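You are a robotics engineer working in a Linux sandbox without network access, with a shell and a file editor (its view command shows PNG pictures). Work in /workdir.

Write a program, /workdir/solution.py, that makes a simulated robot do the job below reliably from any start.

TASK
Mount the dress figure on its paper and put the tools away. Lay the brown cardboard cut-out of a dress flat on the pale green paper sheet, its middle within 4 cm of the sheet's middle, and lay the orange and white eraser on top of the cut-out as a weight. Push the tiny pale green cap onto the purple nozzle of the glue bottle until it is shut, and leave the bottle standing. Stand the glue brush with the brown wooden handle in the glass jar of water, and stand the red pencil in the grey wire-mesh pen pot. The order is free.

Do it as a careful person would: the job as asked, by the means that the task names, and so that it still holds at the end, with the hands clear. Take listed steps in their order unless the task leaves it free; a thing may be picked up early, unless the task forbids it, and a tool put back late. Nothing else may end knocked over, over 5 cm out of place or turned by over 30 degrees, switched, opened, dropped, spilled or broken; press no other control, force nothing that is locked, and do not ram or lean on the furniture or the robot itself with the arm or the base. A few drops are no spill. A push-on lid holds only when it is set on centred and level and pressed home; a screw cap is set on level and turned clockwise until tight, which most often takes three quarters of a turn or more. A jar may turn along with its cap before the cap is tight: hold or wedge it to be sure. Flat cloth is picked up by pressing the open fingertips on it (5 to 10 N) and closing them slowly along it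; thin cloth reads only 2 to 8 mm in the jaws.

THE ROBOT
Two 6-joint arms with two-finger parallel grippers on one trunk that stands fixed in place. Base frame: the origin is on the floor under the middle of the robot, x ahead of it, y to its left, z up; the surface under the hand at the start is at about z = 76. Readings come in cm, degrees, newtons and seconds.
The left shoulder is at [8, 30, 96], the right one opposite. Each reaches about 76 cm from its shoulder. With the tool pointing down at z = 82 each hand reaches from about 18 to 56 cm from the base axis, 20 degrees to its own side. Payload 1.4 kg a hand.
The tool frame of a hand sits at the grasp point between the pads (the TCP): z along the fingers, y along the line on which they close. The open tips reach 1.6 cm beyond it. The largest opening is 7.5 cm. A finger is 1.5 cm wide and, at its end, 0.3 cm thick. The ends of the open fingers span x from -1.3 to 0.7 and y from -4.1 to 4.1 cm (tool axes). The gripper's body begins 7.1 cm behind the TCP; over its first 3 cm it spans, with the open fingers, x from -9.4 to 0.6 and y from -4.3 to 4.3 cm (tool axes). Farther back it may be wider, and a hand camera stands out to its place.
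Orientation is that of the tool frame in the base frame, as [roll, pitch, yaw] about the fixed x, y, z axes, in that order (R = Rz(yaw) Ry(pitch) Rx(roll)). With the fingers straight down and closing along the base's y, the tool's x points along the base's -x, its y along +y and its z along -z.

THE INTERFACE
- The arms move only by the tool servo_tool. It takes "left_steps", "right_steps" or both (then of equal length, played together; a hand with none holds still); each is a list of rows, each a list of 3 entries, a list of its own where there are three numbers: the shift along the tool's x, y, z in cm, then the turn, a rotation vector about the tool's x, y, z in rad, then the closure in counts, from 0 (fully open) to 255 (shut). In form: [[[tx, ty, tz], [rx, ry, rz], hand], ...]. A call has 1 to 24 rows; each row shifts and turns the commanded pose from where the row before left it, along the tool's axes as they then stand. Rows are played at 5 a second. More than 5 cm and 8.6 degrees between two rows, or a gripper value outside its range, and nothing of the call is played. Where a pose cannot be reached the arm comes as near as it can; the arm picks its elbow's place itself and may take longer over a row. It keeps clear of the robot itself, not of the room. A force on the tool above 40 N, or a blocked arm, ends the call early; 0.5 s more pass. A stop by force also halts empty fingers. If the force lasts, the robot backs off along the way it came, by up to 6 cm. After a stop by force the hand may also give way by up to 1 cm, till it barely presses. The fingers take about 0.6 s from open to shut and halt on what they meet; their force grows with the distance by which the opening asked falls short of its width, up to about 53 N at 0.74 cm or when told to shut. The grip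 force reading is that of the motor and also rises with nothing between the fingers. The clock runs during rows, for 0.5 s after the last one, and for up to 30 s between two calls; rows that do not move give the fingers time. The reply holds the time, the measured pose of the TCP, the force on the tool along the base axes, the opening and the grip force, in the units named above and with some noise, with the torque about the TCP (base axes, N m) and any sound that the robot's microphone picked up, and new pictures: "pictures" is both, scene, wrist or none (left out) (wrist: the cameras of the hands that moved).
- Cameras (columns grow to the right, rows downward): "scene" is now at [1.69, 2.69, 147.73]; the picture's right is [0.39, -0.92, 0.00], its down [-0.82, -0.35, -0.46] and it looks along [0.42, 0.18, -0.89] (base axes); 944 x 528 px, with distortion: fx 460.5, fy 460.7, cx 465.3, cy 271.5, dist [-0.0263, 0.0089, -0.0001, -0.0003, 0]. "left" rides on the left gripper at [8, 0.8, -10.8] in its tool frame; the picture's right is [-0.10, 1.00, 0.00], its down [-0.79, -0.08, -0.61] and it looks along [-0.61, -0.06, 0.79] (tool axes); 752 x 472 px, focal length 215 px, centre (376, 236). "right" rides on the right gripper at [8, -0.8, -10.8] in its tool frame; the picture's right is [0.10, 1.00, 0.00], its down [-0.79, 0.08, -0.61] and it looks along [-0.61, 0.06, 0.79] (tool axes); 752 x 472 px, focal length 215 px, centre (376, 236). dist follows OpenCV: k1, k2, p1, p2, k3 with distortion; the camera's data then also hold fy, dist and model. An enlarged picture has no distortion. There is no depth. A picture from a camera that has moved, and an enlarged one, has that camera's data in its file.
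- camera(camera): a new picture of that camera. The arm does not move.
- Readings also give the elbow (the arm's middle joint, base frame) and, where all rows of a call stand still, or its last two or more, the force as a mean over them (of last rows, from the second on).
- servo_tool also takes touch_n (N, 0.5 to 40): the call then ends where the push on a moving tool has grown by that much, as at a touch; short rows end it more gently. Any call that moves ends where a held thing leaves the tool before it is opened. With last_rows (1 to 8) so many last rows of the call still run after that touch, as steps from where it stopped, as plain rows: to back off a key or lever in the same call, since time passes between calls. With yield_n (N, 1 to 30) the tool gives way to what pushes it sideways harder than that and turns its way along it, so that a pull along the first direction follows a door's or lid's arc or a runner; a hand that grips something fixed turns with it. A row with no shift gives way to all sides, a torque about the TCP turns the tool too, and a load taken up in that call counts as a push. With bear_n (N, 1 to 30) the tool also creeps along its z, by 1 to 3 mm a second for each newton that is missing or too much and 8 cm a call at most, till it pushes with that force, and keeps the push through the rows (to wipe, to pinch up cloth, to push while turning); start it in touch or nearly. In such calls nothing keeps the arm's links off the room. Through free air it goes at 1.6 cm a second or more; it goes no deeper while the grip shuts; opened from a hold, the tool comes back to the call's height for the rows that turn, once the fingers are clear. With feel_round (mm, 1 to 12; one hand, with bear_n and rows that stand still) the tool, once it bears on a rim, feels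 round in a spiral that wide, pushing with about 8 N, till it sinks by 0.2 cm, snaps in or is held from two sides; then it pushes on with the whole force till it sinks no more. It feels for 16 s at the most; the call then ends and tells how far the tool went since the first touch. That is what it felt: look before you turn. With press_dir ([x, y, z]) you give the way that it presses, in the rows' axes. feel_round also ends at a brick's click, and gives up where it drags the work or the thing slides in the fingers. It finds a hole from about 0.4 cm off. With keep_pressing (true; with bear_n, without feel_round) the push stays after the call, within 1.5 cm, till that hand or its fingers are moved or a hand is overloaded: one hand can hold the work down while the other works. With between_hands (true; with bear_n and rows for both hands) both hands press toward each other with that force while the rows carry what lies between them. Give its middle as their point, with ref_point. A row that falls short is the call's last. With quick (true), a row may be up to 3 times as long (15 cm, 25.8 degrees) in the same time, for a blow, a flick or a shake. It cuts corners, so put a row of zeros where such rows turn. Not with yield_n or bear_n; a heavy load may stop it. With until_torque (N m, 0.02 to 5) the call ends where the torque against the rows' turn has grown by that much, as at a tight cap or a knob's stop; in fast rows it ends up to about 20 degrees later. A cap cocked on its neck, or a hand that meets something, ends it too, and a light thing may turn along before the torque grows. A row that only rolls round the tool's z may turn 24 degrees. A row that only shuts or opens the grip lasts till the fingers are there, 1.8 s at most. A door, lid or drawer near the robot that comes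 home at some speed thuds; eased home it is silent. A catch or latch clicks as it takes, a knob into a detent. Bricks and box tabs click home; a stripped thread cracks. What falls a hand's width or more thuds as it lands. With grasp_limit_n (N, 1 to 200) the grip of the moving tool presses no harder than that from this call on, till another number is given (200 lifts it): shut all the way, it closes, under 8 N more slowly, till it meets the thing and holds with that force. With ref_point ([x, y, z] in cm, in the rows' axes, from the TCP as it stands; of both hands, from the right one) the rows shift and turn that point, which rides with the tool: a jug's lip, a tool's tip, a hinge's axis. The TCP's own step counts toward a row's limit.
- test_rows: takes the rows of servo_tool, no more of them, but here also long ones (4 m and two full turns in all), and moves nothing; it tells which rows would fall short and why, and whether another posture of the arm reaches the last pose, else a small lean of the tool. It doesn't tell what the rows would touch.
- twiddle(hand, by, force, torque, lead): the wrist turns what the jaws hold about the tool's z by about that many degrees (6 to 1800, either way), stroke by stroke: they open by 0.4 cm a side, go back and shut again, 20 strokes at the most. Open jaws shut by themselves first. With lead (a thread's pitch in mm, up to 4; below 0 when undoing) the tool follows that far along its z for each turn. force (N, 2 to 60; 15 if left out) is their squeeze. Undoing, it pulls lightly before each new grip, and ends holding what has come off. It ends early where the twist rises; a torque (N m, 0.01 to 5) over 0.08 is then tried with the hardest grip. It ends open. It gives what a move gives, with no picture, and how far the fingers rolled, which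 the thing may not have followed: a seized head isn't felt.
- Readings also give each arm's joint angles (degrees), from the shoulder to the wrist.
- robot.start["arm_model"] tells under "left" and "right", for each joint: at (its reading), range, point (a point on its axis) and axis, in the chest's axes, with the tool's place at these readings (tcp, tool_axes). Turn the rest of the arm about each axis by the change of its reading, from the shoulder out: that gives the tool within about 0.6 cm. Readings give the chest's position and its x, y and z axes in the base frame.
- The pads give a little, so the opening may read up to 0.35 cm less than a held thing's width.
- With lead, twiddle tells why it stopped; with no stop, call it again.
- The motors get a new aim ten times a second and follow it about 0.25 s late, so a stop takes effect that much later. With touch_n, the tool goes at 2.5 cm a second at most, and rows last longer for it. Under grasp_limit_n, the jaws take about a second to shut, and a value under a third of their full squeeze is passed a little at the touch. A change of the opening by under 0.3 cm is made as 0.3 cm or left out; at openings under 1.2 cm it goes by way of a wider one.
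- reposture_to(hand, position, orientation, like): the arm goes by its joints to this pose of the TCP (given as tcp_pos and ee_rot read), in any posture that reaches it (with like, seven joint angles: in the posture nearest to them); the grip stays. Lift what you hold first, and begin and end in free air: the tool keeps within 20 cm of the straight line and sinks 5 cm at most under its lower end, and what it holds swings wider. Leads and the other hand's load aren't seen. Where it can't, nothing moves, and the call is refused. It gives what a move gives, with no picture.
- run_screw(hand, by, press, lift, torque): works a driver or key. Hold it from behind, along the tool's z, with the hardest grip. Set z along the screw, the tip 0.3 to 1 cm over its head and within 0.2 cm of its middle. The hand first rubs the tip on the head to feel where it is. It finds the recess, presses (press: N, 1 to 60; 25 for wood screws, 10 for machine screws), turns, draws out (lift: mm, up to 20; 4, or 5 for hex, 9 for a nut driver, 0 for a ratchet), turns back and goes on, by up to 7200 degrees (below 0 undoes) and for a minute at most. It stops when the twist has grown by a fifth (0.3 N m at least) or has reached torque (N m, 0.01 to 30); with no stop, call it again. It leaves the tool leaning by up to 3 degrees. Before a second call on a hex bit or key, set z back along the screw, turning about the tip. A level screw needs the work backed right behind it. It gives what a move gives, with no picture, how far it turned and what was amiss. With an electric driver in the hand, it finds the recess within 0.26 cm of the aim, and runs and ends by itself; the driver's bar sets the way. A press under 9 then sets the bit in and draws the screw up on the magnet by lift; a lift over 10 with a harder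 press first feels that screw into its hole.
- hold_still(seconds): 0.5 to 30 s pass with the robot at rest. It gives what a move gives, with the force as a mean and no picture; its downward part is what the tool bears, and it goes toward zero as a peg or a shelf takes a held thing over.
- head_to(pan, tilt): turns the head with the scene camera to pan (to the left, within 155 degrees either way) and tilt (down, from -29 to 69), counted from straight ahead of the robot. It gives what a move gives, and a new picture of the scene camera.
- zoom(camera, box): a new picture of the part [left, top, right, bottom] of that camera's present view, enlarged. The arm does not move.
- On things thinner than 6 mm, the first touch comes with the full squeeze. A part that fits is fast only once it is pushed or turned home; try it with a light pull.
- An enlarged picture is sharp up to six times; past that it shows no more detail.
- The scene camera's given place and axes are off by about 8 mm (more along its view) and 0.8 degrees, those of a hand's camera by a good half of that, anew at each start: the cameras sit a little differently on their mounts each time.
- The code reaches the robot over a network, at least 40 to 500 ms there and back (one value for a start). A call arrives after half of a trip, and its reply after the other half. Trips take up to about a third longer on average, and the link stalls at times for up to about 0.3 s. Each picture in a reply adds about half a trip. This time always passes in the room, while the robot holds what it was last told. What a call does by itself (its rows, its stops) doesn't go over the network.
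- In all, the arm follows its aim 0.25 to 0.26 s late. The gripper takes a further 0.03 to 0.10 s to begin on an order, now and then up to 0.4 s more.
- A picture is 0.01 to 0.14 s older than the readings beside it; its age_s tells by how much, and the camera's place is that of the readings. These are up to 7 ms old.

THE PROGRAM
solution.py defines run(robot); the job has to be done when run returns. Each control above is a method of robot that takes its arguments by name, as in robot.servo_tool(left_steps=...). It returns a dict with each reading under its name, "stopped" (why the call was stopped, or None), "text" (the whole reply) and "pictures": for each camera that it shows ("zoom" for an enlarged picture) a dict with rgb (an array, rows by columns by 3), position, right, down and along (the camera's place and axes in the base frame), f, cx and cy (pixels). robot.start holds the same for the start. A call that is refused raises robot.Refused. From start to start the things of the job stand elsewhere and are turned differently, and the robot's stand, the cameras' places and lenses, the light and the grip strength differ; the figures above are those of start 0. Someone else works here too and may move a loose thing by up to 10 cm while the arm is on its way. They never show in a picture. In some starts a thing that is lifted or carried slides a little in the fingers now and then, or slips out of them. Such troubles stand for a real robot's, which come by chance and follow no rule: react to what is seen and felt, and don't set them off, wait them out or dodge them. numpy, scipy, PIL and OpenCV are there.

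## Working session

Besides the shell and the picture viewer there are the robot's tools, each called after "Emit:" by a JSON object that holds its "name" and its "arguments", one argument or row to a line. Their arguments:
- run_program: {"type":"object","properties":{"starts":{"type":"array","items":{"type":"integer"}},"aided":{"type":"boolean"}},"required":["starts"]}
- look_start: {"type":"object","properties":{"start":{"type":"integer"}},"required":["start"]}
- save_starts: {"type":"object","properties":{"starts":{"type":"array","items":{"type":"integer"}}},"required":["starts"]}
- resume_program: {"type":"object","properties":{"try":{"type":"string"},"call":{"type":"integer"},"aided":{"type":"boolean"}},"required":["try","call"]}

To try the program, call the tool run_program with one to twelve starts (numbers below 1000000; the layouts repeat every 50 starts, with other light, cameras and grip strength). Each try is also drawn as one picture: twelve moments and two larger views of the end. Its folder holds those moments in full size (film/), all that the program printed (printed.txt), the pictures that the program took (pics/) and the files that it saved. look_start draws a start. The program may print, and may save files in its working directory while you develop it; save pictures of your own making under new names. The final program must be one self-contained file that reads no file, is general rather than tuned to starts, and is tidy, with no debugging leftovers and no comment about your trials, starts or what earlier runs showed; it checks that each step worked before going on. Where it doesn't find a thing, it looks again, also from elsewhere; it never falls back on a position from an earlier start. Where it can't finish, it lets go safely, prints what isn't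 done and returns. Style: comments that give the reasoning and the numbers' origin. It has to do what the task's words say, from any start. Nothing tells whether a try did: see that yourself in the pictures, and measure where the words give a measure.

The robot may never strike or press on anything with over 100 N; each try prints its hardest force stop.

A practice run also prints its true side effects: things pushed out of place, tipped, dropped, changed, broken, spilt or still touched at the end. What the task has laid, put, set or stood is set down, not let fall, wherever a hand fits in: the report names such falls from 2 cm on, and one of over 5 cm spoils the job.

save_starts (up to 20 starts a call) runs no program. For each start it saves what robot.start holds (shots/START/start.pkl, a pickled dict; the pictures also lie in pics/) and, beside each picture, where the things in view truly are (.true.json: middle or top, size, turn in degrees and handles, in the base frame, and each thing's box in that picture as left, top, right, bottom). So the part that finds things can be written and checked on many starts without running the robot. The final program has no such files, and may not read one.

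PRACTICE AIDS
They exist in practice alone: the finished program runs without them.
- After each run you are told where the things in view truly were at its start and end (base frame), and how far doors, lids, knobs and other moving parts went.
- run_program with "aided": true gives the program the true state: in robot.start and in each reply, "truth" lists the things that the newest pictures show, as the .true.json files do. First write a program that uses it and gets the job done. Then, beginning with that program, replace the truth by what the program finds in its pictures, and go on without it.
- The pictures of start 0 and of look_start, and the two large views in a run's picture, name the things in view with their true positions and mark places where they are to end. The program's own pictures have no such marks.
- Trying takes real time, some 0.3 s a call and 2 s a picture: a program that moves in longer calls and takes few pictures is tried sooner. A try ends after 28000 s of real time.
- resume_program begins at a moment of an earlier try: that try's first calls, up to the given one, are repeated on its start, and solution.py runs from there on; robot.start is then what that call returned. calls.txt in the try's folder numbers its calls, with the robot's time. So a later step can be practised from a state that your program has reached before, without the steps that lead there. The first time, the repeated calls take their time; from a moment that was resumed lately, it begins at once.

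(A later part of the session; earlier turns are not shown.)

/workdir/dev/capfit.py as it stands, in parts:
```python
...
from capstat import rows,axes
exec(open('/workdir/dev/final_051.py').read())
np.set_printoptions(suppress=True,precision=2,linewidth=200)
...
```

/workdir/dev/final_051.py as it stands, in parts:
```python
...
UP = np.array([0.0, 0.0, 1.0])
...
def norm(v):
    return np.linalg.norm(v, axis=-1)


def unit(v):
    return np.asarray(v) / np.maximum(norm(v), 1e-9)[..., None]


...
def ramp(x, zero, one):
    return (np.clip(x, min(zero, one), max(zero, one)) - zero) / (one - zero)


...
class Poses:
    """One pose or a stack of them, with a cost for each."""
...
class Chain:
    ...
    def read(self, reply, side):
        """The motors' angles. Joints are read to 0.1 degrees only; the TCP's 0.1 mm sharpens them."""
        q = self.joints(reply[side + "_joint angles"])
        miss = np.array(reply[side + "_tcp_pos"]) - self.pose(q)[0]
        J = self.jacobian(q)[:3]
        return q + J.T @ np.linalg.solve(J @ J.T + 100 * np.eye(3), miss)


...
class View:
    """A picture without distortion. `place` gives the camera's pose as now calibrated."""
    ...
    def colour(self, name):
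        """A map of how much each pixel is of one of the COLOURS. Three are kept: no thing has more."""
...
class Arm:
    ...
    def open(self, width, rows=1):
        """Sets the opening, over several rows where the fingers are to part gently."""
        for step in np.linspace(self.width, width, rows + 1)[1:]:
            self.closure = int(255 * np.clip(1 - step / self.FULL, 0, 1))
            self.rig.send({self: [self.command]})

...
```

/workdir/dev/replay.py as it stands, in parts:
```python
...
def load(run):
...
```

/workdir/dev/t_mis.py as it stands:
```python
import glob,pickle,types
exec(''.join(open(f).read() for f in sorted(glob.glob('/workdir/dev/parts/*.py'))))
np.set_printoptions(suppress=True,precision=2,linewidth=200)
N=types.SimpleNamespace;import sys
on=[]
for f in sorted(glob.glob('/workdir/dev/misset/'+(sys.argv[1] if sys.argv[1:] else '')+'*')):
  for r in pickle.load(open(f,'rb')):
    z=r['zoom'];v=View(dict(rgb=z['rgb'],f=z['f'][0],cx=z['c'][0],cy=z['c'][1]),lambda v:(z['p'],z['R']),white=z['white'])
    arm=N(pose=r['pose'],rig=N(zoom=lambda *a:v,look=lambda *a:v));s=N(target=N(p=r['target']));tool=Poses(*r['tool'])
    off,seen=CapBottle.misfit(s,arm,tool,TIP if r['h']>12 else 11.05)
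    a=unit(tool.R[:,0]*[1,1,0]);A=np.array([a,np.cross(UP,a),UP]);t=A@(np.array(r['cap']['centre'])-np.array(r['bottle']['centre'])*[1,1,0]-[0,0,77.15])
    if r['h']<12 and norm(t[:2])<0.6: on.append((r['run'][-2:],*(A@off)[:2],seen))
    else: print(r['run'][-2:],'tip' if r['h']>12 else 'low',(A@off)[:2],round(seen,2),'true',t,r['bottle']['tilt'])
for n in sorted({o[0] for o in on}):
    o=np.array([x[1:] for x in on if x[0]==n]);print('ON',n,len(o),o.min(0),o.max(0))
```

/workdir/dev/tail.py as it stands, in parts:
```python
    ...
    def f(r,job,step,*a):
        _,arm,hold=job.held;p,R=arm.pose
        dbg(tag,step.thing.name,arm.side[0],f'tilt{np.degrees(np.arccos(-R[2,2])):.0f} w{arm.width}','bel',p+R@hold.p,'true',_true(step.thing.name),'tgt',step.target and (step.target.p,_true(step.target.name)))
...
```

Emit:
{"name": "run_program", "arguments": {
  "starts": [61,83,114,122,131,157,180,225],
  "aided": true
}}

```text
start 61: the program ran to its end; ended at 182 s after 107 calls; force stops 0; side effects: none; picture: runs/058_start61/film.png
truly, at the start (base frame, cm): cardboard dress cut-out middle [44.8, -28.8, 76.2], turned 8.0 degrees; green paper sheet middle [29.0, -17.0, 76.2], its own corners [[18.1, -2.4, 76.1], [18.9, -32.0, 77.0], [39.9, -31.3, 77.4], [39.1, -1.9, 76.1]], 100% lying open; eraser middle [45.1, -11.5, 76.6], turned 31.0 degrees; glue bottle middle [46.9, -5.5, 82.4], turned -174.0 degrees; glue brush middle [31.0, 26.9, 76.6], turned 154.0 degrees; brush water jar middle [62.8, -7.3, 80.4], turned -169.0 degrees; pencil middle [52.5, 18.1, 76.4], turned -156.0 degrees; pen pot middle [60.2, 4.5, 80.9], turned -58.0 degrees; masking tape roll middle [60.0, 30.0, 76.9], turned -90.0 degrees; glue bottle cap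 middle [33.0, 5.0, 77.1], turned -90.0 degrees; cardboard base middle [29.9, 54.8, 76.5], turned 0.0 degrees; lake photo middle [51.5, 56.5, 76.1], its own corners [[46.3, 59.1, 76.0], [47.1, 52.7, 76.0], [56.7, 53.9, 76.0], [55.9, 60.3, 76.0]], 100% lying open; rolled paper rose middle [52.0, -58.5, 76.6], turned -90.0 degrees; cardboard strut middle [65.0, 51.0, 76.2], turned -102.0 degrees; rolled paper rose middle [58.5, -57.5, 76.6], turned -90.0 degrees; photo frame middle [72.6, 21.6, 76.5], turned -90.0 degrees
truly, at the end (base frame, cm): cardboard dress cut-out middle [44.8, -28.8, 76.2], turned 8.0 degrees; green paper sheet middle [29.0, -17.0, 76.2], its own corners [[18.1, -2.4, 76.1], [18.9, -32.0, 77.0], [39.9, -31.3, 77.4], [39.1, -1.9, 76.1]], 100% lying open; eraser middle [45.1, -11.5, 76.6], turned 31.0 degrees; glue bottle middle [46.9, -5.7, 82.4], turned -174.0 degrees; glue brush middle [31.0, 26.9, 76.6], turned 154.0 degrees; brush water jar middle [62.8, -7.3, 80.4], turned -169.0 degrees; pencil middle [52.5, 18.1, 76.4], turned -156.0 degrees; pen pot middle [60.2, 4.5, 80.9], turned -58.0 degrees; cardboard base middle [29.9, 54.8, 76.5], turned 0.0 degrees; lake photo middle [51.5, 56.5, 76.1], its own corners [[46.3, 59.1, 76.0], [47.1, 52.7, 76.0], [56.7, 53.9, 76.0], [55.9, 60.3, 76.0]], 100% lying open; rolled paper rose middle [52.0, -58.5, 76.6], turned -90.0 degrees; poppies photo middle [52.5, 66.0, 76.2], its own corners [[48.2, 69.9, 76.0], [47.2, 63.6, 76.0], [56.8, 62.1, 76.0], [57.8, 68.4, 76.0]], 100% lying open
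truly, parts that move: printer power key slides from 0 (shut) to 2 (open) mm: -0 at the start, -0 to -0 on the way, -0 at the end
Done: all five steps are checked.

start 83: the program ran to its end; ended at 473 s after 271 calls; force stops 0; side effects: none; picture: runs/058_start83/film.png
truly, at the start (base frame, cm): cardboard dress cut-out middle [60.0, -16.7, 76.2], turned -82.0 degrees; green paper sheet middle [34.0, -12.0, 76.2], its own corners [[23.1, 2.6, 76.1], [23.9, -27.0, 77.0], [44.9, -26.3, 77.4], [44.1, 3.1, 76.1]], 100% lying open; eraser middle [67.6, -7.1, 76.6], turned 29.0 degrees; glue bottle middle [48.5, 2.3, 82.4], turned 103.0 degrees; glue brush middle [44.4, 37.7, 76.6], turned -148.0 degrees; brush water jar middle [59.2, -6.1, 80.4], turned 96.0 degrees; pencil middle [37.7, 19.3, 76.4], turned -142.0 degrees; pen pot middle [51.7, 19.9, 80.9], turned 135.0 degrees; glue bottle cap middle [38.0, 10.0, 77.1], turned -90.0 degrees; masking tape roll middle [65.0, 35.0, 76.9], turned -90.0 degrees; rolled paper rose middle [57.0, -53.5, 76.6], turned -90.0 degrees; cardboard base middle [34.9, 59.8, 76.5], turned 0.0 degrees; rolled paper rose middle [63.5, -52.5, 76.6], turned -90.0 degrees; rolled paper rose middle [61.5, -57.5, 76.6], turned -90.0 degrees; lake photo middle [56.5, 61.5, 76.1], its own corners [[51.3, 64.1, 76.0], [52.1, 57.7, 76.0], [61.7, 58.9, 76.0], [60.9, 65.3, 76.0]], 100% lying open; photo frame middle [77.6, 26.6, 76.5], turned -90.0 degrees
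truly, at the end (base frame, cm): cardboard dress cut-out middle [60.0, -16.7, 76.2], turned -82.0 degrees; green paper sheet middle [34.0, -12.0, 76.2], its own corners [[23.1, 2.6, 76.1], [23.9, -27.0, 77.0], [44.9, -26.3, 77.4], [44.1, 3.1, 76.1]], 100% lying open; eraser middle [67.6, -7.1, 76.6], turned 29.0 degrees; glue bottle middle [48.3, 1.9, 82.4], turned 97.0 degrees; glue brush middle [44.4, 37.7, 76.6], turned -148.0 degrees; brush water jar middle [59.2, -6.1, 80.4], turned 96.0 degrees; pencil middle [37.7, 19.3, 76.4], turned -142.0 degrees; pen pot middle [51.7, 19.9, 80.9], turned 135.0 degrees; cardboard base middle [34.9, 59.8, 76.5], turned 0.0 degrees
truly, parts that move: glue gun stand turns from 0 (shut) to 95 (open) degrees: 0.2 at the start, 0.2 to 0.2 on the way, 0.2 at the end
Looking again: the cap does not go into its place
Done: all five steps are checked.

start 114: the program ran to its end; ended at 226 s after 132 calls; force stops 0; side effects: none; picture: runs/058_start114/film.png
truly, at the start (base frame, cm): cardboard dress cut-out middle [56.6, -26.8, 76.2], turned -51.0 degrees; green paper sheet middle [34.0, -12.0, 76.2], its own corners [[23.1, 2.6, 76.1], [23.9, -27.0, 77.0], [44.9, -26.3, 77.4], [44.1, 3.1, 76.1]], 100% lying open; eraser middle [66.7, -11.0, 76.6], turned 1.0 degrees; glue bottle middle [48.0, -1.1, 82.4], turned -132.0 degrees; glue brush middle [33.4, 29.4, 76.6], turned 158.0 degrees; brush water jar middle [53.3, 8.2, 80.4], turned 119.0 degrees; pencil middle [36.7, 16.2, 76.4], turned 0.0 degrees; pen pot middle [55.4, 20.0, 80.9], turned 63.0 degrees; glue bottle cap middle [38.0, 10.0, 77.1], turned -90.0 degrees; masking tape roll middle [65.0, 35.0, 76.9], turned -90.0 degrees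; rolled paper rose middle [57.0, -53.5, 76.6], turned -90.0 degrees; cardboard base middle [34.9, 59.8, 76.5], turned 0.0 degrees; rolled paper rose middle [63.5, -52.5, 76.6], turned -90.0 degrees; rolled paper rose middle [61.5, -57.5, 76.6], turned -90.0 degrees; lake photo middle [56.5, 61.5, 76.1], its own corners [[51.3, 64.1, 76.0], [52.1, 57.7, 76.0], [61.7, 58.9, 76.0], [60.9, 65.3, 76.0]], 100% lying open; photo frame middle [77.6, 26.6, 76.5], turned -90.0 degrees
truly, at the end (base frame, cm): cardboard dress cut-out middle [56.6, -26.8, 76.2], turned -51.0 degrees; green paper sheet middle [34.0, -12.0, 76.2], its own corners [[23.1, 2.6, 76.1], [23.9, -27.0, 77.0], [44.9, -26.3, 77.4], [44.1, 3.1, 76.1]], 100% lying open; eraser middle [66.7, -11.0, 76.6], turned 1.0 degrees; glue bottle middle [47.8, -0.8, 82.4], turned -130.0 degrees; glue brush middle [33.4, 29.4, 76.6], turned 158.0 degrees; brush water jar middle [53.3, 8.2, 80.4], turned 119.0 degrees; pencil middle [36.7, 16.2, 76.4], turned 0.0 degrees; pen pot middle [55.4, 20.0, 80.9], turned 63.0 degrees; cardboard base middle [34.9, 59.8, 76.5], turned 0.0 degrees
truly, parts that move: glue gun stand turns from 0 (shut) to 95 (open) degrees: 0.2 at the start, 0.2 to 0.2 on the way, 0.2 at the end
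Done: all five steps are checked.

start 122: the program ran to its end; ended at 202 s after 109 calls; force stops 0; side effects: none; picture: runs/058_start122/film.png
truly, at the start (base frame, cm): cardboard dress cut-out middle [46.1, -26.8, 76.2], turned 5.0 degrees; green paper sheet middle [29.0, -12.0, 76.2], its own corners [[18.1, 2.6, 76.1], [18.9, -27.0, 77.0], [39.9, -26.3, 77.4], [39.1, 3.1, 76.1]], 100% lying open; eraser middle [64.8, -11.7, 76.6], turned 101.0 degrees; glue bottle middle [49.6, 7.3, 82.4], turned -175.0 degrees; glue brush middle [31.1, 37.3, 76.6], turned -97.0 degrees; brush water jar middle [50.4, -6.6, 80.4], turned -170.0 degrees; pencil middle [34.9, 31.0, 76.4], turned -91.0 degrees; pen pot middle [46.4, 17.8, 80.9], turned 179.0 degrees; masking tape roll middle [60.0, 35.0, 76.9], turned -90.0 degrees; glue bottle cap middle [33.0, 10.0, 77.1], turned -90.0 degrees; rolled paper rose middle [52.0, -53.5, 76.6], turned -90.0 degrees; rolled paper rose middle [58.5, -52.5, 76.6], turned -90.0 degrees; cardboard base middle [29.9, 59.8, 76.5], turned 0.0 degrees; rolled paper rose middle [56.5, -57.5, 76.6], turned -90.0 degrees; photo frame middle [72.6, 26.6, 76.5], turned -90.0 degrees; lake photo middle [51.5, 61.5, 76.1], its own corners [[46.3, 64.1, 76.0], [47.1, 57.7, 76.0], [56.7, 58.9, 76.0], [55.9, 65.3, 76.0]], 100% lying open
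truly, at the end (base frame, cm): cardboard dress cut-out middle [46.1, -26.8, 76.2], turned 5.0 degrees; green paper sheet middle [29.0, -12.0, 76.2], its own corners [[18.1, 2.6, 76.1], [18.9, -27.0, 77.0], [39.9, -26.3, 77.4], [39.1, 3.1, 76.1]], 100% lying open; eraser middle [64.8, -11.7, 76.6], turned 101.0 degrees; glue bottle middle [49.4, 7.4, 82.4], turned -175.0 degrees; glue brush middle [31.1, 37.3, 76.6], turned -97.0 degrees; brush water jar middle [50.4, -6.6, 80.4], turned -170.0 degrees; pencil middle [34.9, 31.0, 76.4], turned -91.0 degrees; pen pot middle [46.4, 17.8, 80.9], turned 179.0 degrees; cardboard base middle [29.9, 59.8, 76.5], turned 0.0 degrees; rolled paper rose middle [52.0, -53.5, 76.6], turned -90.0 degrees; lake photo middle [51.5, 61.5, 76.1], its own corners [[46.3, 64.1, 76.0], [47.1, 57.7, 76.0], [56.7, 58.9, 76.0], [55.9, 65.3, 76.0]], 100% lying open
truly, parts that move: glue gun stand turns from 0 (shut) to 95 (open) degrees: 0.2 at the start, 0.2 to 0.2 on the way, 0.2 at the end
Done: all five steps are checked.

start 131: the program ran to its end; ended at 174 s after 100 calls; force stops 0; side effects: none; picture: runs/058_start131/film.png
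truly, at the start (base frame, cm): cardboard dress cut-out middle [49.5, -17.0, 76.2], turned -109.0 degrees; green paper sheet middle [29.0, -17.0, 76.2], its own corners [[18.1, -2.4, 76.1], [18.9, -32.0, 77.0], [39.9, -31.3, 77.4], [39.1, -1.9, 76.1]], 100% lying open; eraser middle [63.6, -23.9, 76.6], turned -34.0 degrees; glue bottle middle [53.2, 8.0, 82.4], turned 68.0 degrees; glue brush middle [44.8, 33.7, 76.6], turned -136.0 degrees; brush water jar middle [48.4, -6.0, 80.4], turned -153.0 degrees; pencil middle [34.0, 15.0, 76.4], turned 146.0 degrees; pen pot middle [62.3, 0.5, 80.9], turned -161.0 degrees; masking tape roll middle [60.0, 30.0, 76.9], turned -90.0 degrees; glue bottle cap middle [33.0, 5.0, 77.1], turned -90.0 degrees; cardboard base middle [29.9, 54.8, 76.5], turned 0.0 degrees; lake photo middle [51.5, 56.5, 76.1], its own corners [[46.3, 59.1, 76.0], [47.1, 52.7, 76.0], [56.7, 53.9, 76.0], [55.9, 60.3, 76.0]], 100% lying open; rolled paper rose middle [52.0, -58.5, 76.6], turned -90.0 degrees; cardboard strut middle [65.0, 51.0, 76.2], turned -102.0 degrees; rolled paper rose middle [58.5, -57.5, 76.6], turned -90.0 degrees; photo frame middle [72.6, 21.6, 76.5], turned -90.0 degrees
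truly, at the end (base frame, cm): cardboard dress cut-out middle [49.5, -17.0, 76.2], turned -109.0 degrees; green paper sheet middle [29.0, -17.0, 76.2], its own corners [[18.1, -2.4, 76.1], [18.9, -32.0, 77.0], [39.9, -31.3, 77.4], [39.1, -1.9, 76.1]], 100% lying open; eraser middle [63.6, -23.9, 76.6], turned -34.0 degrees; glue bottle middle [53.2, 7.8, 82.4], turned 68.0 degrees; glue brush middle [44.8, 33.7, 76.6], turned -136.0 degrees; brush water jar middle [48.4, -6.0, 80.4], turned -153.0 degrees; pencil middle [34.0, 15.0, 76.4], turned 146.0 degrees; pen pot middle [62.3, 0.5, 80.9], turned -161.0 degrees; cardboard base middle [29.9, 54.8, 76.5], turned 0.0 degrees; lake photo middle [51.5, 56.5, 76.1], its own corners [[46.3, 59.1, 76.0], [47.1, 52.7, 76.0], [56.7, 53.9, 76.0], [55.9, 60.3, 76.0]], 100% lying open; rolled paper rose middle [52.0, -58.5, 76.6], turned -90.0 degrees; poppies photo middle [52.5, 66.0, 76.2], its own corners [[48.2, 69.9, 76.0], [47.2, 63.6, 76.0], [56.8, 62.1, 76.0], [57.8, 68.4, 76.0]], 100% lying open
truly, parts that move: printer power key slides from 0 (shut) to 2 (open) mm: -0 at the start, -0 to -0 on the way, -0 at the end; printer print key slides from 0 (shut) to 2 (open) mm: -0 at the start, -0 to -0 on the way, -0 at the end
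Done: all five steps are checked.

start 157: the program ran to its end; ended at 183 s after 106 calls; force stops 0; side effects: none; picture: runs/058_start157/film.png
truly, at the start (base frame, cm): cardboard dress cut-out middle [46.8, -14.7, 76.2], turned -178.0 degrees; green paper sheet middle [29.0, -12.0, 76.2], its own corners [[18.1, 2.6, 76.1], [18.9, -27.0, 77.0], [39.9, -26.3, 77.4], [39.1, 3.1, 76.1]], 100% lying open; eraser middle [57.8, -0.2, 76.6], turned -74.0 degrees; glue bottle middle [43.3, 10.3, 82.4], turned -49.0 degrees; glue brush middle [47.7, 28.6, 76.6], turned 52.0 degrees; brush water jar middle [47.9, -1.8, 80.4], turned -9.0 degrees; pencil middle [28.2, 29.4, 76.4], turned -88.0 degrees; pen pot middle [55.6, 10.8, 80.9], turned 2.0 degrees; masking tape roll middle [60.0, 35.0, 76.9], turned -90.0 degrees; glue bottle cap middle [33.0, 10.0, 77.1], turned -90.0 degrees; rolled paper rose middle [52.0, -53.5, 76.6], turned -90.0 degrees; rolled paper rose middle [58.5, -52.5, 76.6], turned -90.0 degrees; cardboard base middle [29.9, 59.8, 76.5], turned 0.0 degrees; rolled paper rose middle [56.5, -57.5, 76.6], turned -90.0 degrees; photo frame middle [72.6, 26.6, 76.5], turned -90.0 degrees; lake photo middle [51.5, 61.5, 76.1], its own corners [[46.3, 64.1, 76.0], [47.1, 57.7, 76.0], [56.7, 58.9, 76.0], [55.9, 65.3, 76.0]], 100% lying open
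truly, at the end (base frame, cm): cardboard dress cut-out middle [46.8, -14.7, 76.2], turned -178.0 degrees; green paper sheet middle [29.0, -12.0, 76.2], its own corners [[18.1, 2.6, 76.1], [18.9, -27.0, 77.0], [39.9, -26.3, 77.4], [39.1, 3.1, 76.1]], 100% lying open; eraser middle [57.8, -0.2, 76.6], turned -74.0 degrees; glue bottle middle [43.3, 10.4, 82.4], turned -49.0 degrees; glue brush middle [47.7, 28.6, 76.6], turned 52.0 degrees; brush water jar middle [47.9, -1.8, 80.4], turned -9.0 degrees; pencil middle [28.2, 29.4, 76.4], turned -88.0 degrees; pen pot middle [55.6, 10.8, 80.9], turned 2.0 degrees; cardboard base middle [29.9, 59.8, 76.5], turned 0.0 degrees; lake photo middle [51.5, 61.5, 76.1], its own corners [[46.3, 64.1, 76.0], [47.1, 57.7, 76.0], [56.7, 58.9, 76.0], [55.9, 65.3, 76.0]], 100% lying open; rolled paper rose middle [52.0, -53.5, 76.6], turned -90.0 degrees
truly, parts that move: glue gun switch slides from 0 (shut) to 7 (open) mm: 0 at the start, 0 to 0 on the way, 0 at the end; glue gun stand turns from 0 (shut) to 95 (open) degrees: 0.2 at the start, 0.2 to 0.2 on the way, 0.2 at the end; printer power key slides from 0 (shut) to 2 (open) mm: -0 at the start, -0 to -0 on the way, -0 at the end
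Done: all five steps are checked.

start 180: the program ran to its end; ended at 202 s after 103 calls; force stops 0; side effects: none; picture: runs/058_start180/film.png
truly, at the start (base frame, cm): cardboard dress cut-out middle [54.9, -23.8, 76.2], turned -118.0 degrees; green paper sheet middle [34.0, -12.0, 76.2], its own corners [[23.1, 2.6, 76.1], [23.9, -27.0, 77.0], [44.9, -26.3, 77.4], [44.1, 3.1, 76.1]], 100% lying open; eraser middle [63.4, -14.5, 76.6], turned 12.0 degrees; glue bottle middle [55.9, 8.7, 82.4], turned 103.0 degrees; glue brush middle [30.7, 28.3, 76.6], turned -28.0 degrees; brush water jar middle [53.4, -0.8, 80.4], turned 144.0 degrees; pencil middle [45.7, 25.4, 76.4], turned -104.0 degrees; pen pot middle [68.4, 5.9, 80.9], turned -110.0 degrees; glue bottle cap middle [38.0, 10.0, 77.1], turned -90.0 degrees; masking tape roll middle [65.0, 35.0, 76.9], turned -90.0 degrees; rolled paper rose middle [57.0, -53.5, 76.6], turned -90.0 degrees; cardboard base middle [34.9, 59.8, 76.5], turned 0.0 degrees; rolled paper rose middle [63.5, -52.5, 76.6], turned -90.0 degrees; rolled paper rose middle [61.5, -57.5, 76.6], turned -90.0 degrees; lake photo middle [56.5, 61.5, 76.1], its own corners [[51.3, 64.1, 76.0], [52.1, 57.7, 76.0], [61.7, 58.9, 76.0], [60.9, 65.3, 76.0]], 100% lying open; photo frame middle [77.6, 26.6, 76.5], turned -90.0 degrees
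truly, at the end (base frame, cm): cardboard dress cut-out middle [54.9, -23.8, 76.2], turned -118.0 degrees; green paper sheet middle [34.0, -12.0, 76.2], its own corners [[23.1, 2.6, 76.1], [23.9, -27.0, 77.0], [44.9, -26.3, 77.4], [44.1, 3.1, 76.1]], 100% lying open; eraser middle [63.4, -14.5, 76.6], turned 12.0 degrees; glue bottle middle [55.9, 8.7, 82.4], turned 101.0 degrees; glue brush middle [30.7, 28.3, 76.6], turned -28.0 degrees; brush water jar middle [53.4, -0.8, 80.4], turned 144.0 degrees; pencil middle [45.7, 25.4, 76.4], turned -104.0 degrees; pen pot middle [68.4, 5.9, 80.9], turned -110.0 degrees; cardboard base middle [34.9, 59.8, 76.5], turned 0.0 degrees
truly, parts that move: glue gun stand turns from 0 (shut) to 95 (open) degrees: 0.2 at the start, 0.2 to 0.2 on the way, 0.2 at the end; printer print key slides from 0 (shut) to 2 (open) mm: -0 at the start, -0 to -0 on the way, -0 at the end; printer power key slides from 0 (shut) to 2 (open) mm: -0 at the start, -0 to -0 on the way, -0 at the end
Done: all five steps are checked.

start 225: the program ran to its end; ended at 162 s after 97 calls; force stops 0; side effects: none; picture: runs/058_start225/film.png
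truly, at the start (base frame, cm): cardboard dress cut-out middle [50.0, -20.0, 76.2], turned 0.0 degrees; green paper sheet middle [34.0, -17.0, 76.2], its own corners [[23.1, -2.4, 76.1], [23.9, -32.0, 77.0], [44.9, -31.3, 77.4], [44.1, -1.9, 76.1]], 100% lying open; eraser middle [56.7, -21.5, 76.6], turned -161.0 degrees; glue bottle middle [48.6, 3.7, 82.4], turned 159.0 degrees; glue brush middle [36.6, 20.3, 76.6], turned 113.0 degrees; brush water jar middle [57.2, -3.7, 80.4], turned 93.0 degrees; pencil middle [54.1, 16.3, 76.4], turned 105.0 degrees; pen pot middle [62.3, 13.7, 80.9], turned -1.0 degrees; cardboard base middle [34.9, 54.8, 76.5], turned 0.0 degrees; masking tape roll middle [65.0, 30.0, 76.9], turned -90.0 degrees; glue bottle cap middle [38.0, 5.0, 77.1], turned -90.0 degrees; lake photo middle [56.5, 56.5, 76.1], its own corners [[51.3, 59.1, 76.0], [52.1, 52.7, 76.0], [61.7, 53.9, 76.0], [60.9, 60.3, 76.0]], 100% lying open; rolled paper rose middle [57.0, -58.5, 76.6], turned -90.0 degrees; cardboard strut middle [70.0, 51.0, 76.2], turned -102.0 degrees; rolled paper rose middle [63.5, -57.5, 76.6], turned -90.0 degrees; photo frame middle [77.6, 21.6, 76.5], turned -90.0 degrees
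truly, at the end (base frame, cm): cardboard dress cut-out middle [50.0, -20.0, 76.2], turned 0.0 degrees; green paper sheet middle [34.0, -17.0, 76.2], its own corners [[23.1, -2.4, 76.1], [23.9, -32.0, 77.0], [44.9, -31.3, 77.4], [44.1, -1.9, 76.1]], 100% lying open; eraser middle [56.7, -21.5, 76.6], turned -161.0 degrees; glue bottle middle [48.7, 3.8, 82.4], turned 158.0 degrees; glue brush middle [36.6, 20.3, 76.6], turned 113.0 degrees; brush water jar middle [57.2, -3.7, 80.4], turned 93.0 degrees; pencil middle [54.1, 16.3, 76.4], turned 105.0 degrees; pen pot middle [62.3, 13.7, 80.9], turned -1.0 degrees; cardboard base middle [34.9, 54.8, 76.5], turned 0.0 degrees
Done: all five steps are checked.
```

```bash
cd /workdir; for d in runs/058*; do echo $d $(grep -E "TILT|GAVE|SNAP|NOT DOWN|dbgerr|Looking" $d/debug.txt | cut -d' ' -f2- | sed 's/  */ /g' | cut -c1-60); done; ls -d runs/058* | xargs -P2 -n1 env OMP_NUM_THREADS=1 python3 dev/misset.py >/dev/null; python3 dev/t_mis.py 058 | grep -v " tip "; python3 dev/t_mis.py 058 | grep " tip " | cut -c1-60
```

```text
runs/058_start114 TILT 10
runs/058_start122 TILT 10 NOT DOWN cap [-0.17 -0.32 2.64] GAVE UP
runs/058_start131 TILT 10
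runs/058_start157 TILT 0 NOT DOWN cap [0.66 1. 2.61] GAVE UP
runs/058_start180 TILT -30
runs/058_start225 TILT 10
runs/058_start61 TILT 10
runs/058_start83 TILT 10 NOT DOWN cap [-0.5 -0.57 2.54] GAVE UP NOT DOWN cap [ 0.39 -0.19 2.58] GAVE UP NOT DOWN cap [-0.39 -0.13 2.4 ] GAVE UP NOT DOWN cap [0.57 0.7 2.32] GAVE UP NOT DOWN cap [ 1.23 -0.43 2.53] NOT DOWN cap [-0.32 -0.78 2.43] NOT DOWN cap [-0.37 -0.57 2.35] Looking again: the cap does not go into its place
14 low [0.84 0.09] 0.79 true [ 1.26 -0.33 10.85] 0
14 low [-1.13  0.11] 1.06 true [-1.14 -0.1  10.85] 2
14 low [ 0.12 -1.45] 1.45 true [ 0.48 -1.3  10.85] 0
22 low [ 0.9  -0.12] 0.84 true [ 1.15 -0.18 10.85] 1
22 low [-1.15  0.6 ] 1.19 true [-1.04  0.48 10.85] 1
31 low [-1.03  0.31] 1.0 true [-1.23  0.26 10.85] 2
31 low [-0.17 -1.51] 1.52 true [ 0.1  -1.27 10.85] 1
57 low [0.04 0.8 ] 0.8 true [ 1.15  0.18 10.85] 0
57 low [-0.02 -1.14] 1.14 true [ 1.56 -0.78 11.65] 0
57 low [0.03 0.82] 0.82 true [ 1.22  0.11 10.85] 0
80 low [1.79 0.15] 0.89 true [ 1.17  0.02 10.85] 1
25 low [ 0.87 -0.19] 0.82 true [ 1.1   0.09 10.95] 1
25 low [-0.2   0.44] 0.47 true [-1.01  0.53 10.85] 1
61 low [0.88 0.13] 0.82 true [ 1.12  0.   10.85] 1
61 low [-1.28  0.44] 1.27 true [-1.05  0.39 10.95] 1
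83 low [0.85 0.01] 0.79 true [ 1.46 -0.27 10.85] 4
83 low [0.88 0.03] 0.82 true [ 1.22  0.1  10.85] 1
ON 14 5 [0.3  0.   0.29] [0.46 0.18 0.43]
ON 22 4 [ 0.28 -0.11  0.27] [ 0.35 -0.    0.34]
ON 25 4 [ 0.38 -0.22  0.38] [ 0.51 -0.11  0.49]
ON 31 5 [ 0.26 -0.15  0.25] [ 0.4  -0.07  0.39]
ON 57 4 [ 0.23 -0.    0.2 ] [0.34 0.04 0.29]
ON 61 5 [0.1  0.07 0.12] [0.23 0.16 0.25]
ON 80 5 [ 0.23 -0.03  0.14] [0.44 0.08 0.21]
ON 83 1 [0.16 0.14 0.2 ] [0.16 0.14 0.2 ]
14 tip [ 0.49 -0.44] 0.64 true [ 0.34 -0.37 12.75] 1
14 tip [0.18 0.08] 0.19 true [-0.3   0.05 12.35] 0
14 tip [ 0.5 -0.7] 0.85 true [ 0.64 -0.42 12.85] 1
22 tip [0.77 0.06] 0.72 true [ 0.58 -0.09 12.85] 1
22 tip [ 0.   -0.03] 0.03 true [-0.35 -0.1  12.75] 2
22 tip [-0.06 -1.09] 1.09 true [ 0.74 -1.14 12.65] 3
31 tip [ 0.81 -0.25] 0.8 true [ 0.8  -0.29 12.85] 1
57 tip [-0.03  0.42] 0.42 true [-0.46  0.4  12.75] 2
57 tip [-0.2  -0.01] 0.17 true [-0.58 -0.09 12.75] 2
57 tip [ 0.02 -0.9 ] 0.91 true [ 0.69 -0.98 12.45] 3
80 tip [-0.3   0.19] 0.23 true [-1.03  0.02 12.85] 4
80 tip [-0.18  0.23] 0.24 true [-0.94 -0.03 12.85] 5
80 tip [ 0.23 -0.49] 0.5 true [ 0.03 -0.94 12.85] 5
25 tip [-0.23 -0.95] 0.98 true [ 0.22 -0.67 12.75] 2
61 tip [ 0.27 -0.95] 0.99 true [ 0.61 -1.13 12.75] 4
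83 tip [ 1.08 -0.02] 0.98 true [ 0.26 -0.15 11.05] 3
83 tip [ 0.95 -0.03] 0.88 true [-0.05 -0.09 10.95] 0
83 tip [0.87 0.08] 0.81 true [-0.27 -0.07 11.05] 2
83 tip [-0.04  0.99] 0.99 true [ 0.77  0.13 10.95] 6
83 tip [ 0.13 -1.  ] 1.01 true [ 0.25 -0.96 10.95] 2
83 tip [0.02 1.19] 1.19 true [-0.56  1.02 10.85] 4
83 tip [-0.18  0.5 ] 0.52 true [-0.88  0.28 10.95] 5
83 tip [ 0.02 -1.27] 1.27 true [ 0.59 -1.38 10.85] 3
83 tip [ 0.09 -1.13] 1.13 true [ 1.11 -0.88 11.05] 0
83 tip [-0.01  1.41] 1.41 true [ 0.37  0.83 10.95] 7
83 tip [-0.05  1.38] 1.38 true [ 0.66  0.54 10.95] 8
83 tip [ 0.06 -1.14] 1.14 true [ 0.46 -1.19 10.85] 2
83 tip [ 0.07 -1.21] 1.21 true [ 1.2  -0.93 11.05] 0
83 tip [1.04 0.06] 0.96 true [ 0.21 -0.24 11.05] 4
83 tip [0.95 0.01] 0.86 true [-0.05 -0.09 10.95] 1
83 tip [0.66 0.13] 0.62 true [-0.32 -0.16 11.15] 5
83 tip [ 0.97 -0.01] 0.9 true [ 0.35 -0.2  11.05] 6
83 tip [0.88 0.03] 0.81 true [ 0.    0.   10.95] 1
83 tip [0.73 0.05] 0.68 true [-0.19 -0.12 11.05] 3
```

```bash
cd /workdir; grep -E "cap" runs/058_start83/debug.txt | grep -E "lifted|over|spot cap" | head -8 | cut -c1-175;  grep MISFIT runs/058_start83/debug.txt | head -2| cut -c1-150; cat > /tmp/v.py <<'E'
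import pickle,cv2,numpy as np
exec(open('/workdir/dev/final_051.py').read())
L=lambda n:pickle.load(open(f'/workdir/dev/misset/058_start{n}.pkl','rb'))
def pick(n,f):
    for r in L(n):
        tool=Poses(*r['tool']);a=unit(tool.R[:,0]*[1,1,0]);t=np.array([a,np.cross(UP,a),UP])@(np.array(r['cap']['centre'])-np.array(r['bottle']['centre'])*[1,1,0]-[0,0,77.15])
        if f(t): return n,t,r
on=lambda t:norm(t[:2])<.5 and t[2]<11.5
S=[pick(225,on),pick(225,lambda t:t[0]<-.9),pick(114,on),pick(83,on),pick(157,lambda t:t[0]>1 and t[2]<11),pick(122,lambda t:t[0]<-.2 and t[2]>12)]
T=[];U=[]
for n,t,r in S:
    z=r['zoom'];v=View(dict(rgb=z['rgb'],f=z['f'][0],cx=z['c'][0],cy=z['c'][1]),lambda v:(z['p'],z['R']),white=z['white'])
    c=lambda im:cv2.resize(im[80:400,250:500],(210,269))
    im=c(z['rgb'][...,::-1]);cv2.putText(im,f'{n} {t[0]:.1f} {t[2]:.1f}',(3,18),0,0.6,(0,0,255),2);T.append(im)
    l=v.levels-v.white
    U.append(c(np.uint8(255*np.stack([v.colour('purple'),v.colour('mint'),ramp(l[...,1],0.03,-0.03)*ramp(l[...,0],-.5,-1.)],-1))))
cv2.imwrite('/tmp/v.png',np.vstack([np.hstack(T),np.hstack(U)]))
E
python3 /tmp/v.py
```

```text
21    spot cap 11 True 0.94/0.84 [37.87 10.09 76.  ] 0.70/0.58 [84.27 25.26 76.75] ([38.0, 10.0, 77.1], -90.0, 0)
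25    spot cap hand True 0.95/0.92 [37.96  9.94 76.  ] 0.73/0.55 [37.37  8.87 76.75] ([38.0, 10.0, 77.1], -90.0, 0)
29 lifted cap l tilt10 w1.24 bel [37.96 10.05 80.48] true ([37.9, 10.0, 81.8], -82.0, 3) tgt (array([48.55,  2.45, 76.  ]), ([48.5, 2.3, 82.4], 103.0, 0))
34 over cap l tilt10 w1.03 bel [48.59  2.43 90.32] true ([48.7, 2.3, 90.4], 54.0, 1) tgt (array([48.3,  2.3, 76. ]), ([48.5, 2.3, 82.4], 103.0, 0))
178 over cap l tilt9 w1.03 bel [48.19  2.43 90.13] true ([48.4, 2.5, 90.2], 54.0, 2) tgt (array([48.12,  2.05, 76.  ]), ([48.5, 2.1, 82.4], 99.0, 0))
205 over cap l tilt10 w1.03 bel [48.15  2.   90.28] true ([48.3, 2.0, 90.3], 53.0, 1) tgt (array([48.1 ,  1.97, 76.  ]), ([48.3, 2.0, 82.4], 98.0, 0))
231 over cap l tilt10 w1.03 bel [29.93  8.   79.64] true ([30.0, 8.2, 79.7], 133.0, 1) tgt None
243    spot cap 1 True 0.82/0.63 [29.9   8.24 76.  ] 0.64/0.43 [29.17  8.03 76.75] ([30.0, 8.2, 77.1], 133.0, 0)
41    MISFIT 12.8 [ 1.08 -0.02] 0.98 true [ 0.26 -0.15 11.05] tilts 1 3 bel z 12.02 False
50    MISFIT 12.8 [ 0.95 -0.03] 0.88 true [-0.05 -0.09 10.95] tilts 2 0 bel z 12.0 False
```

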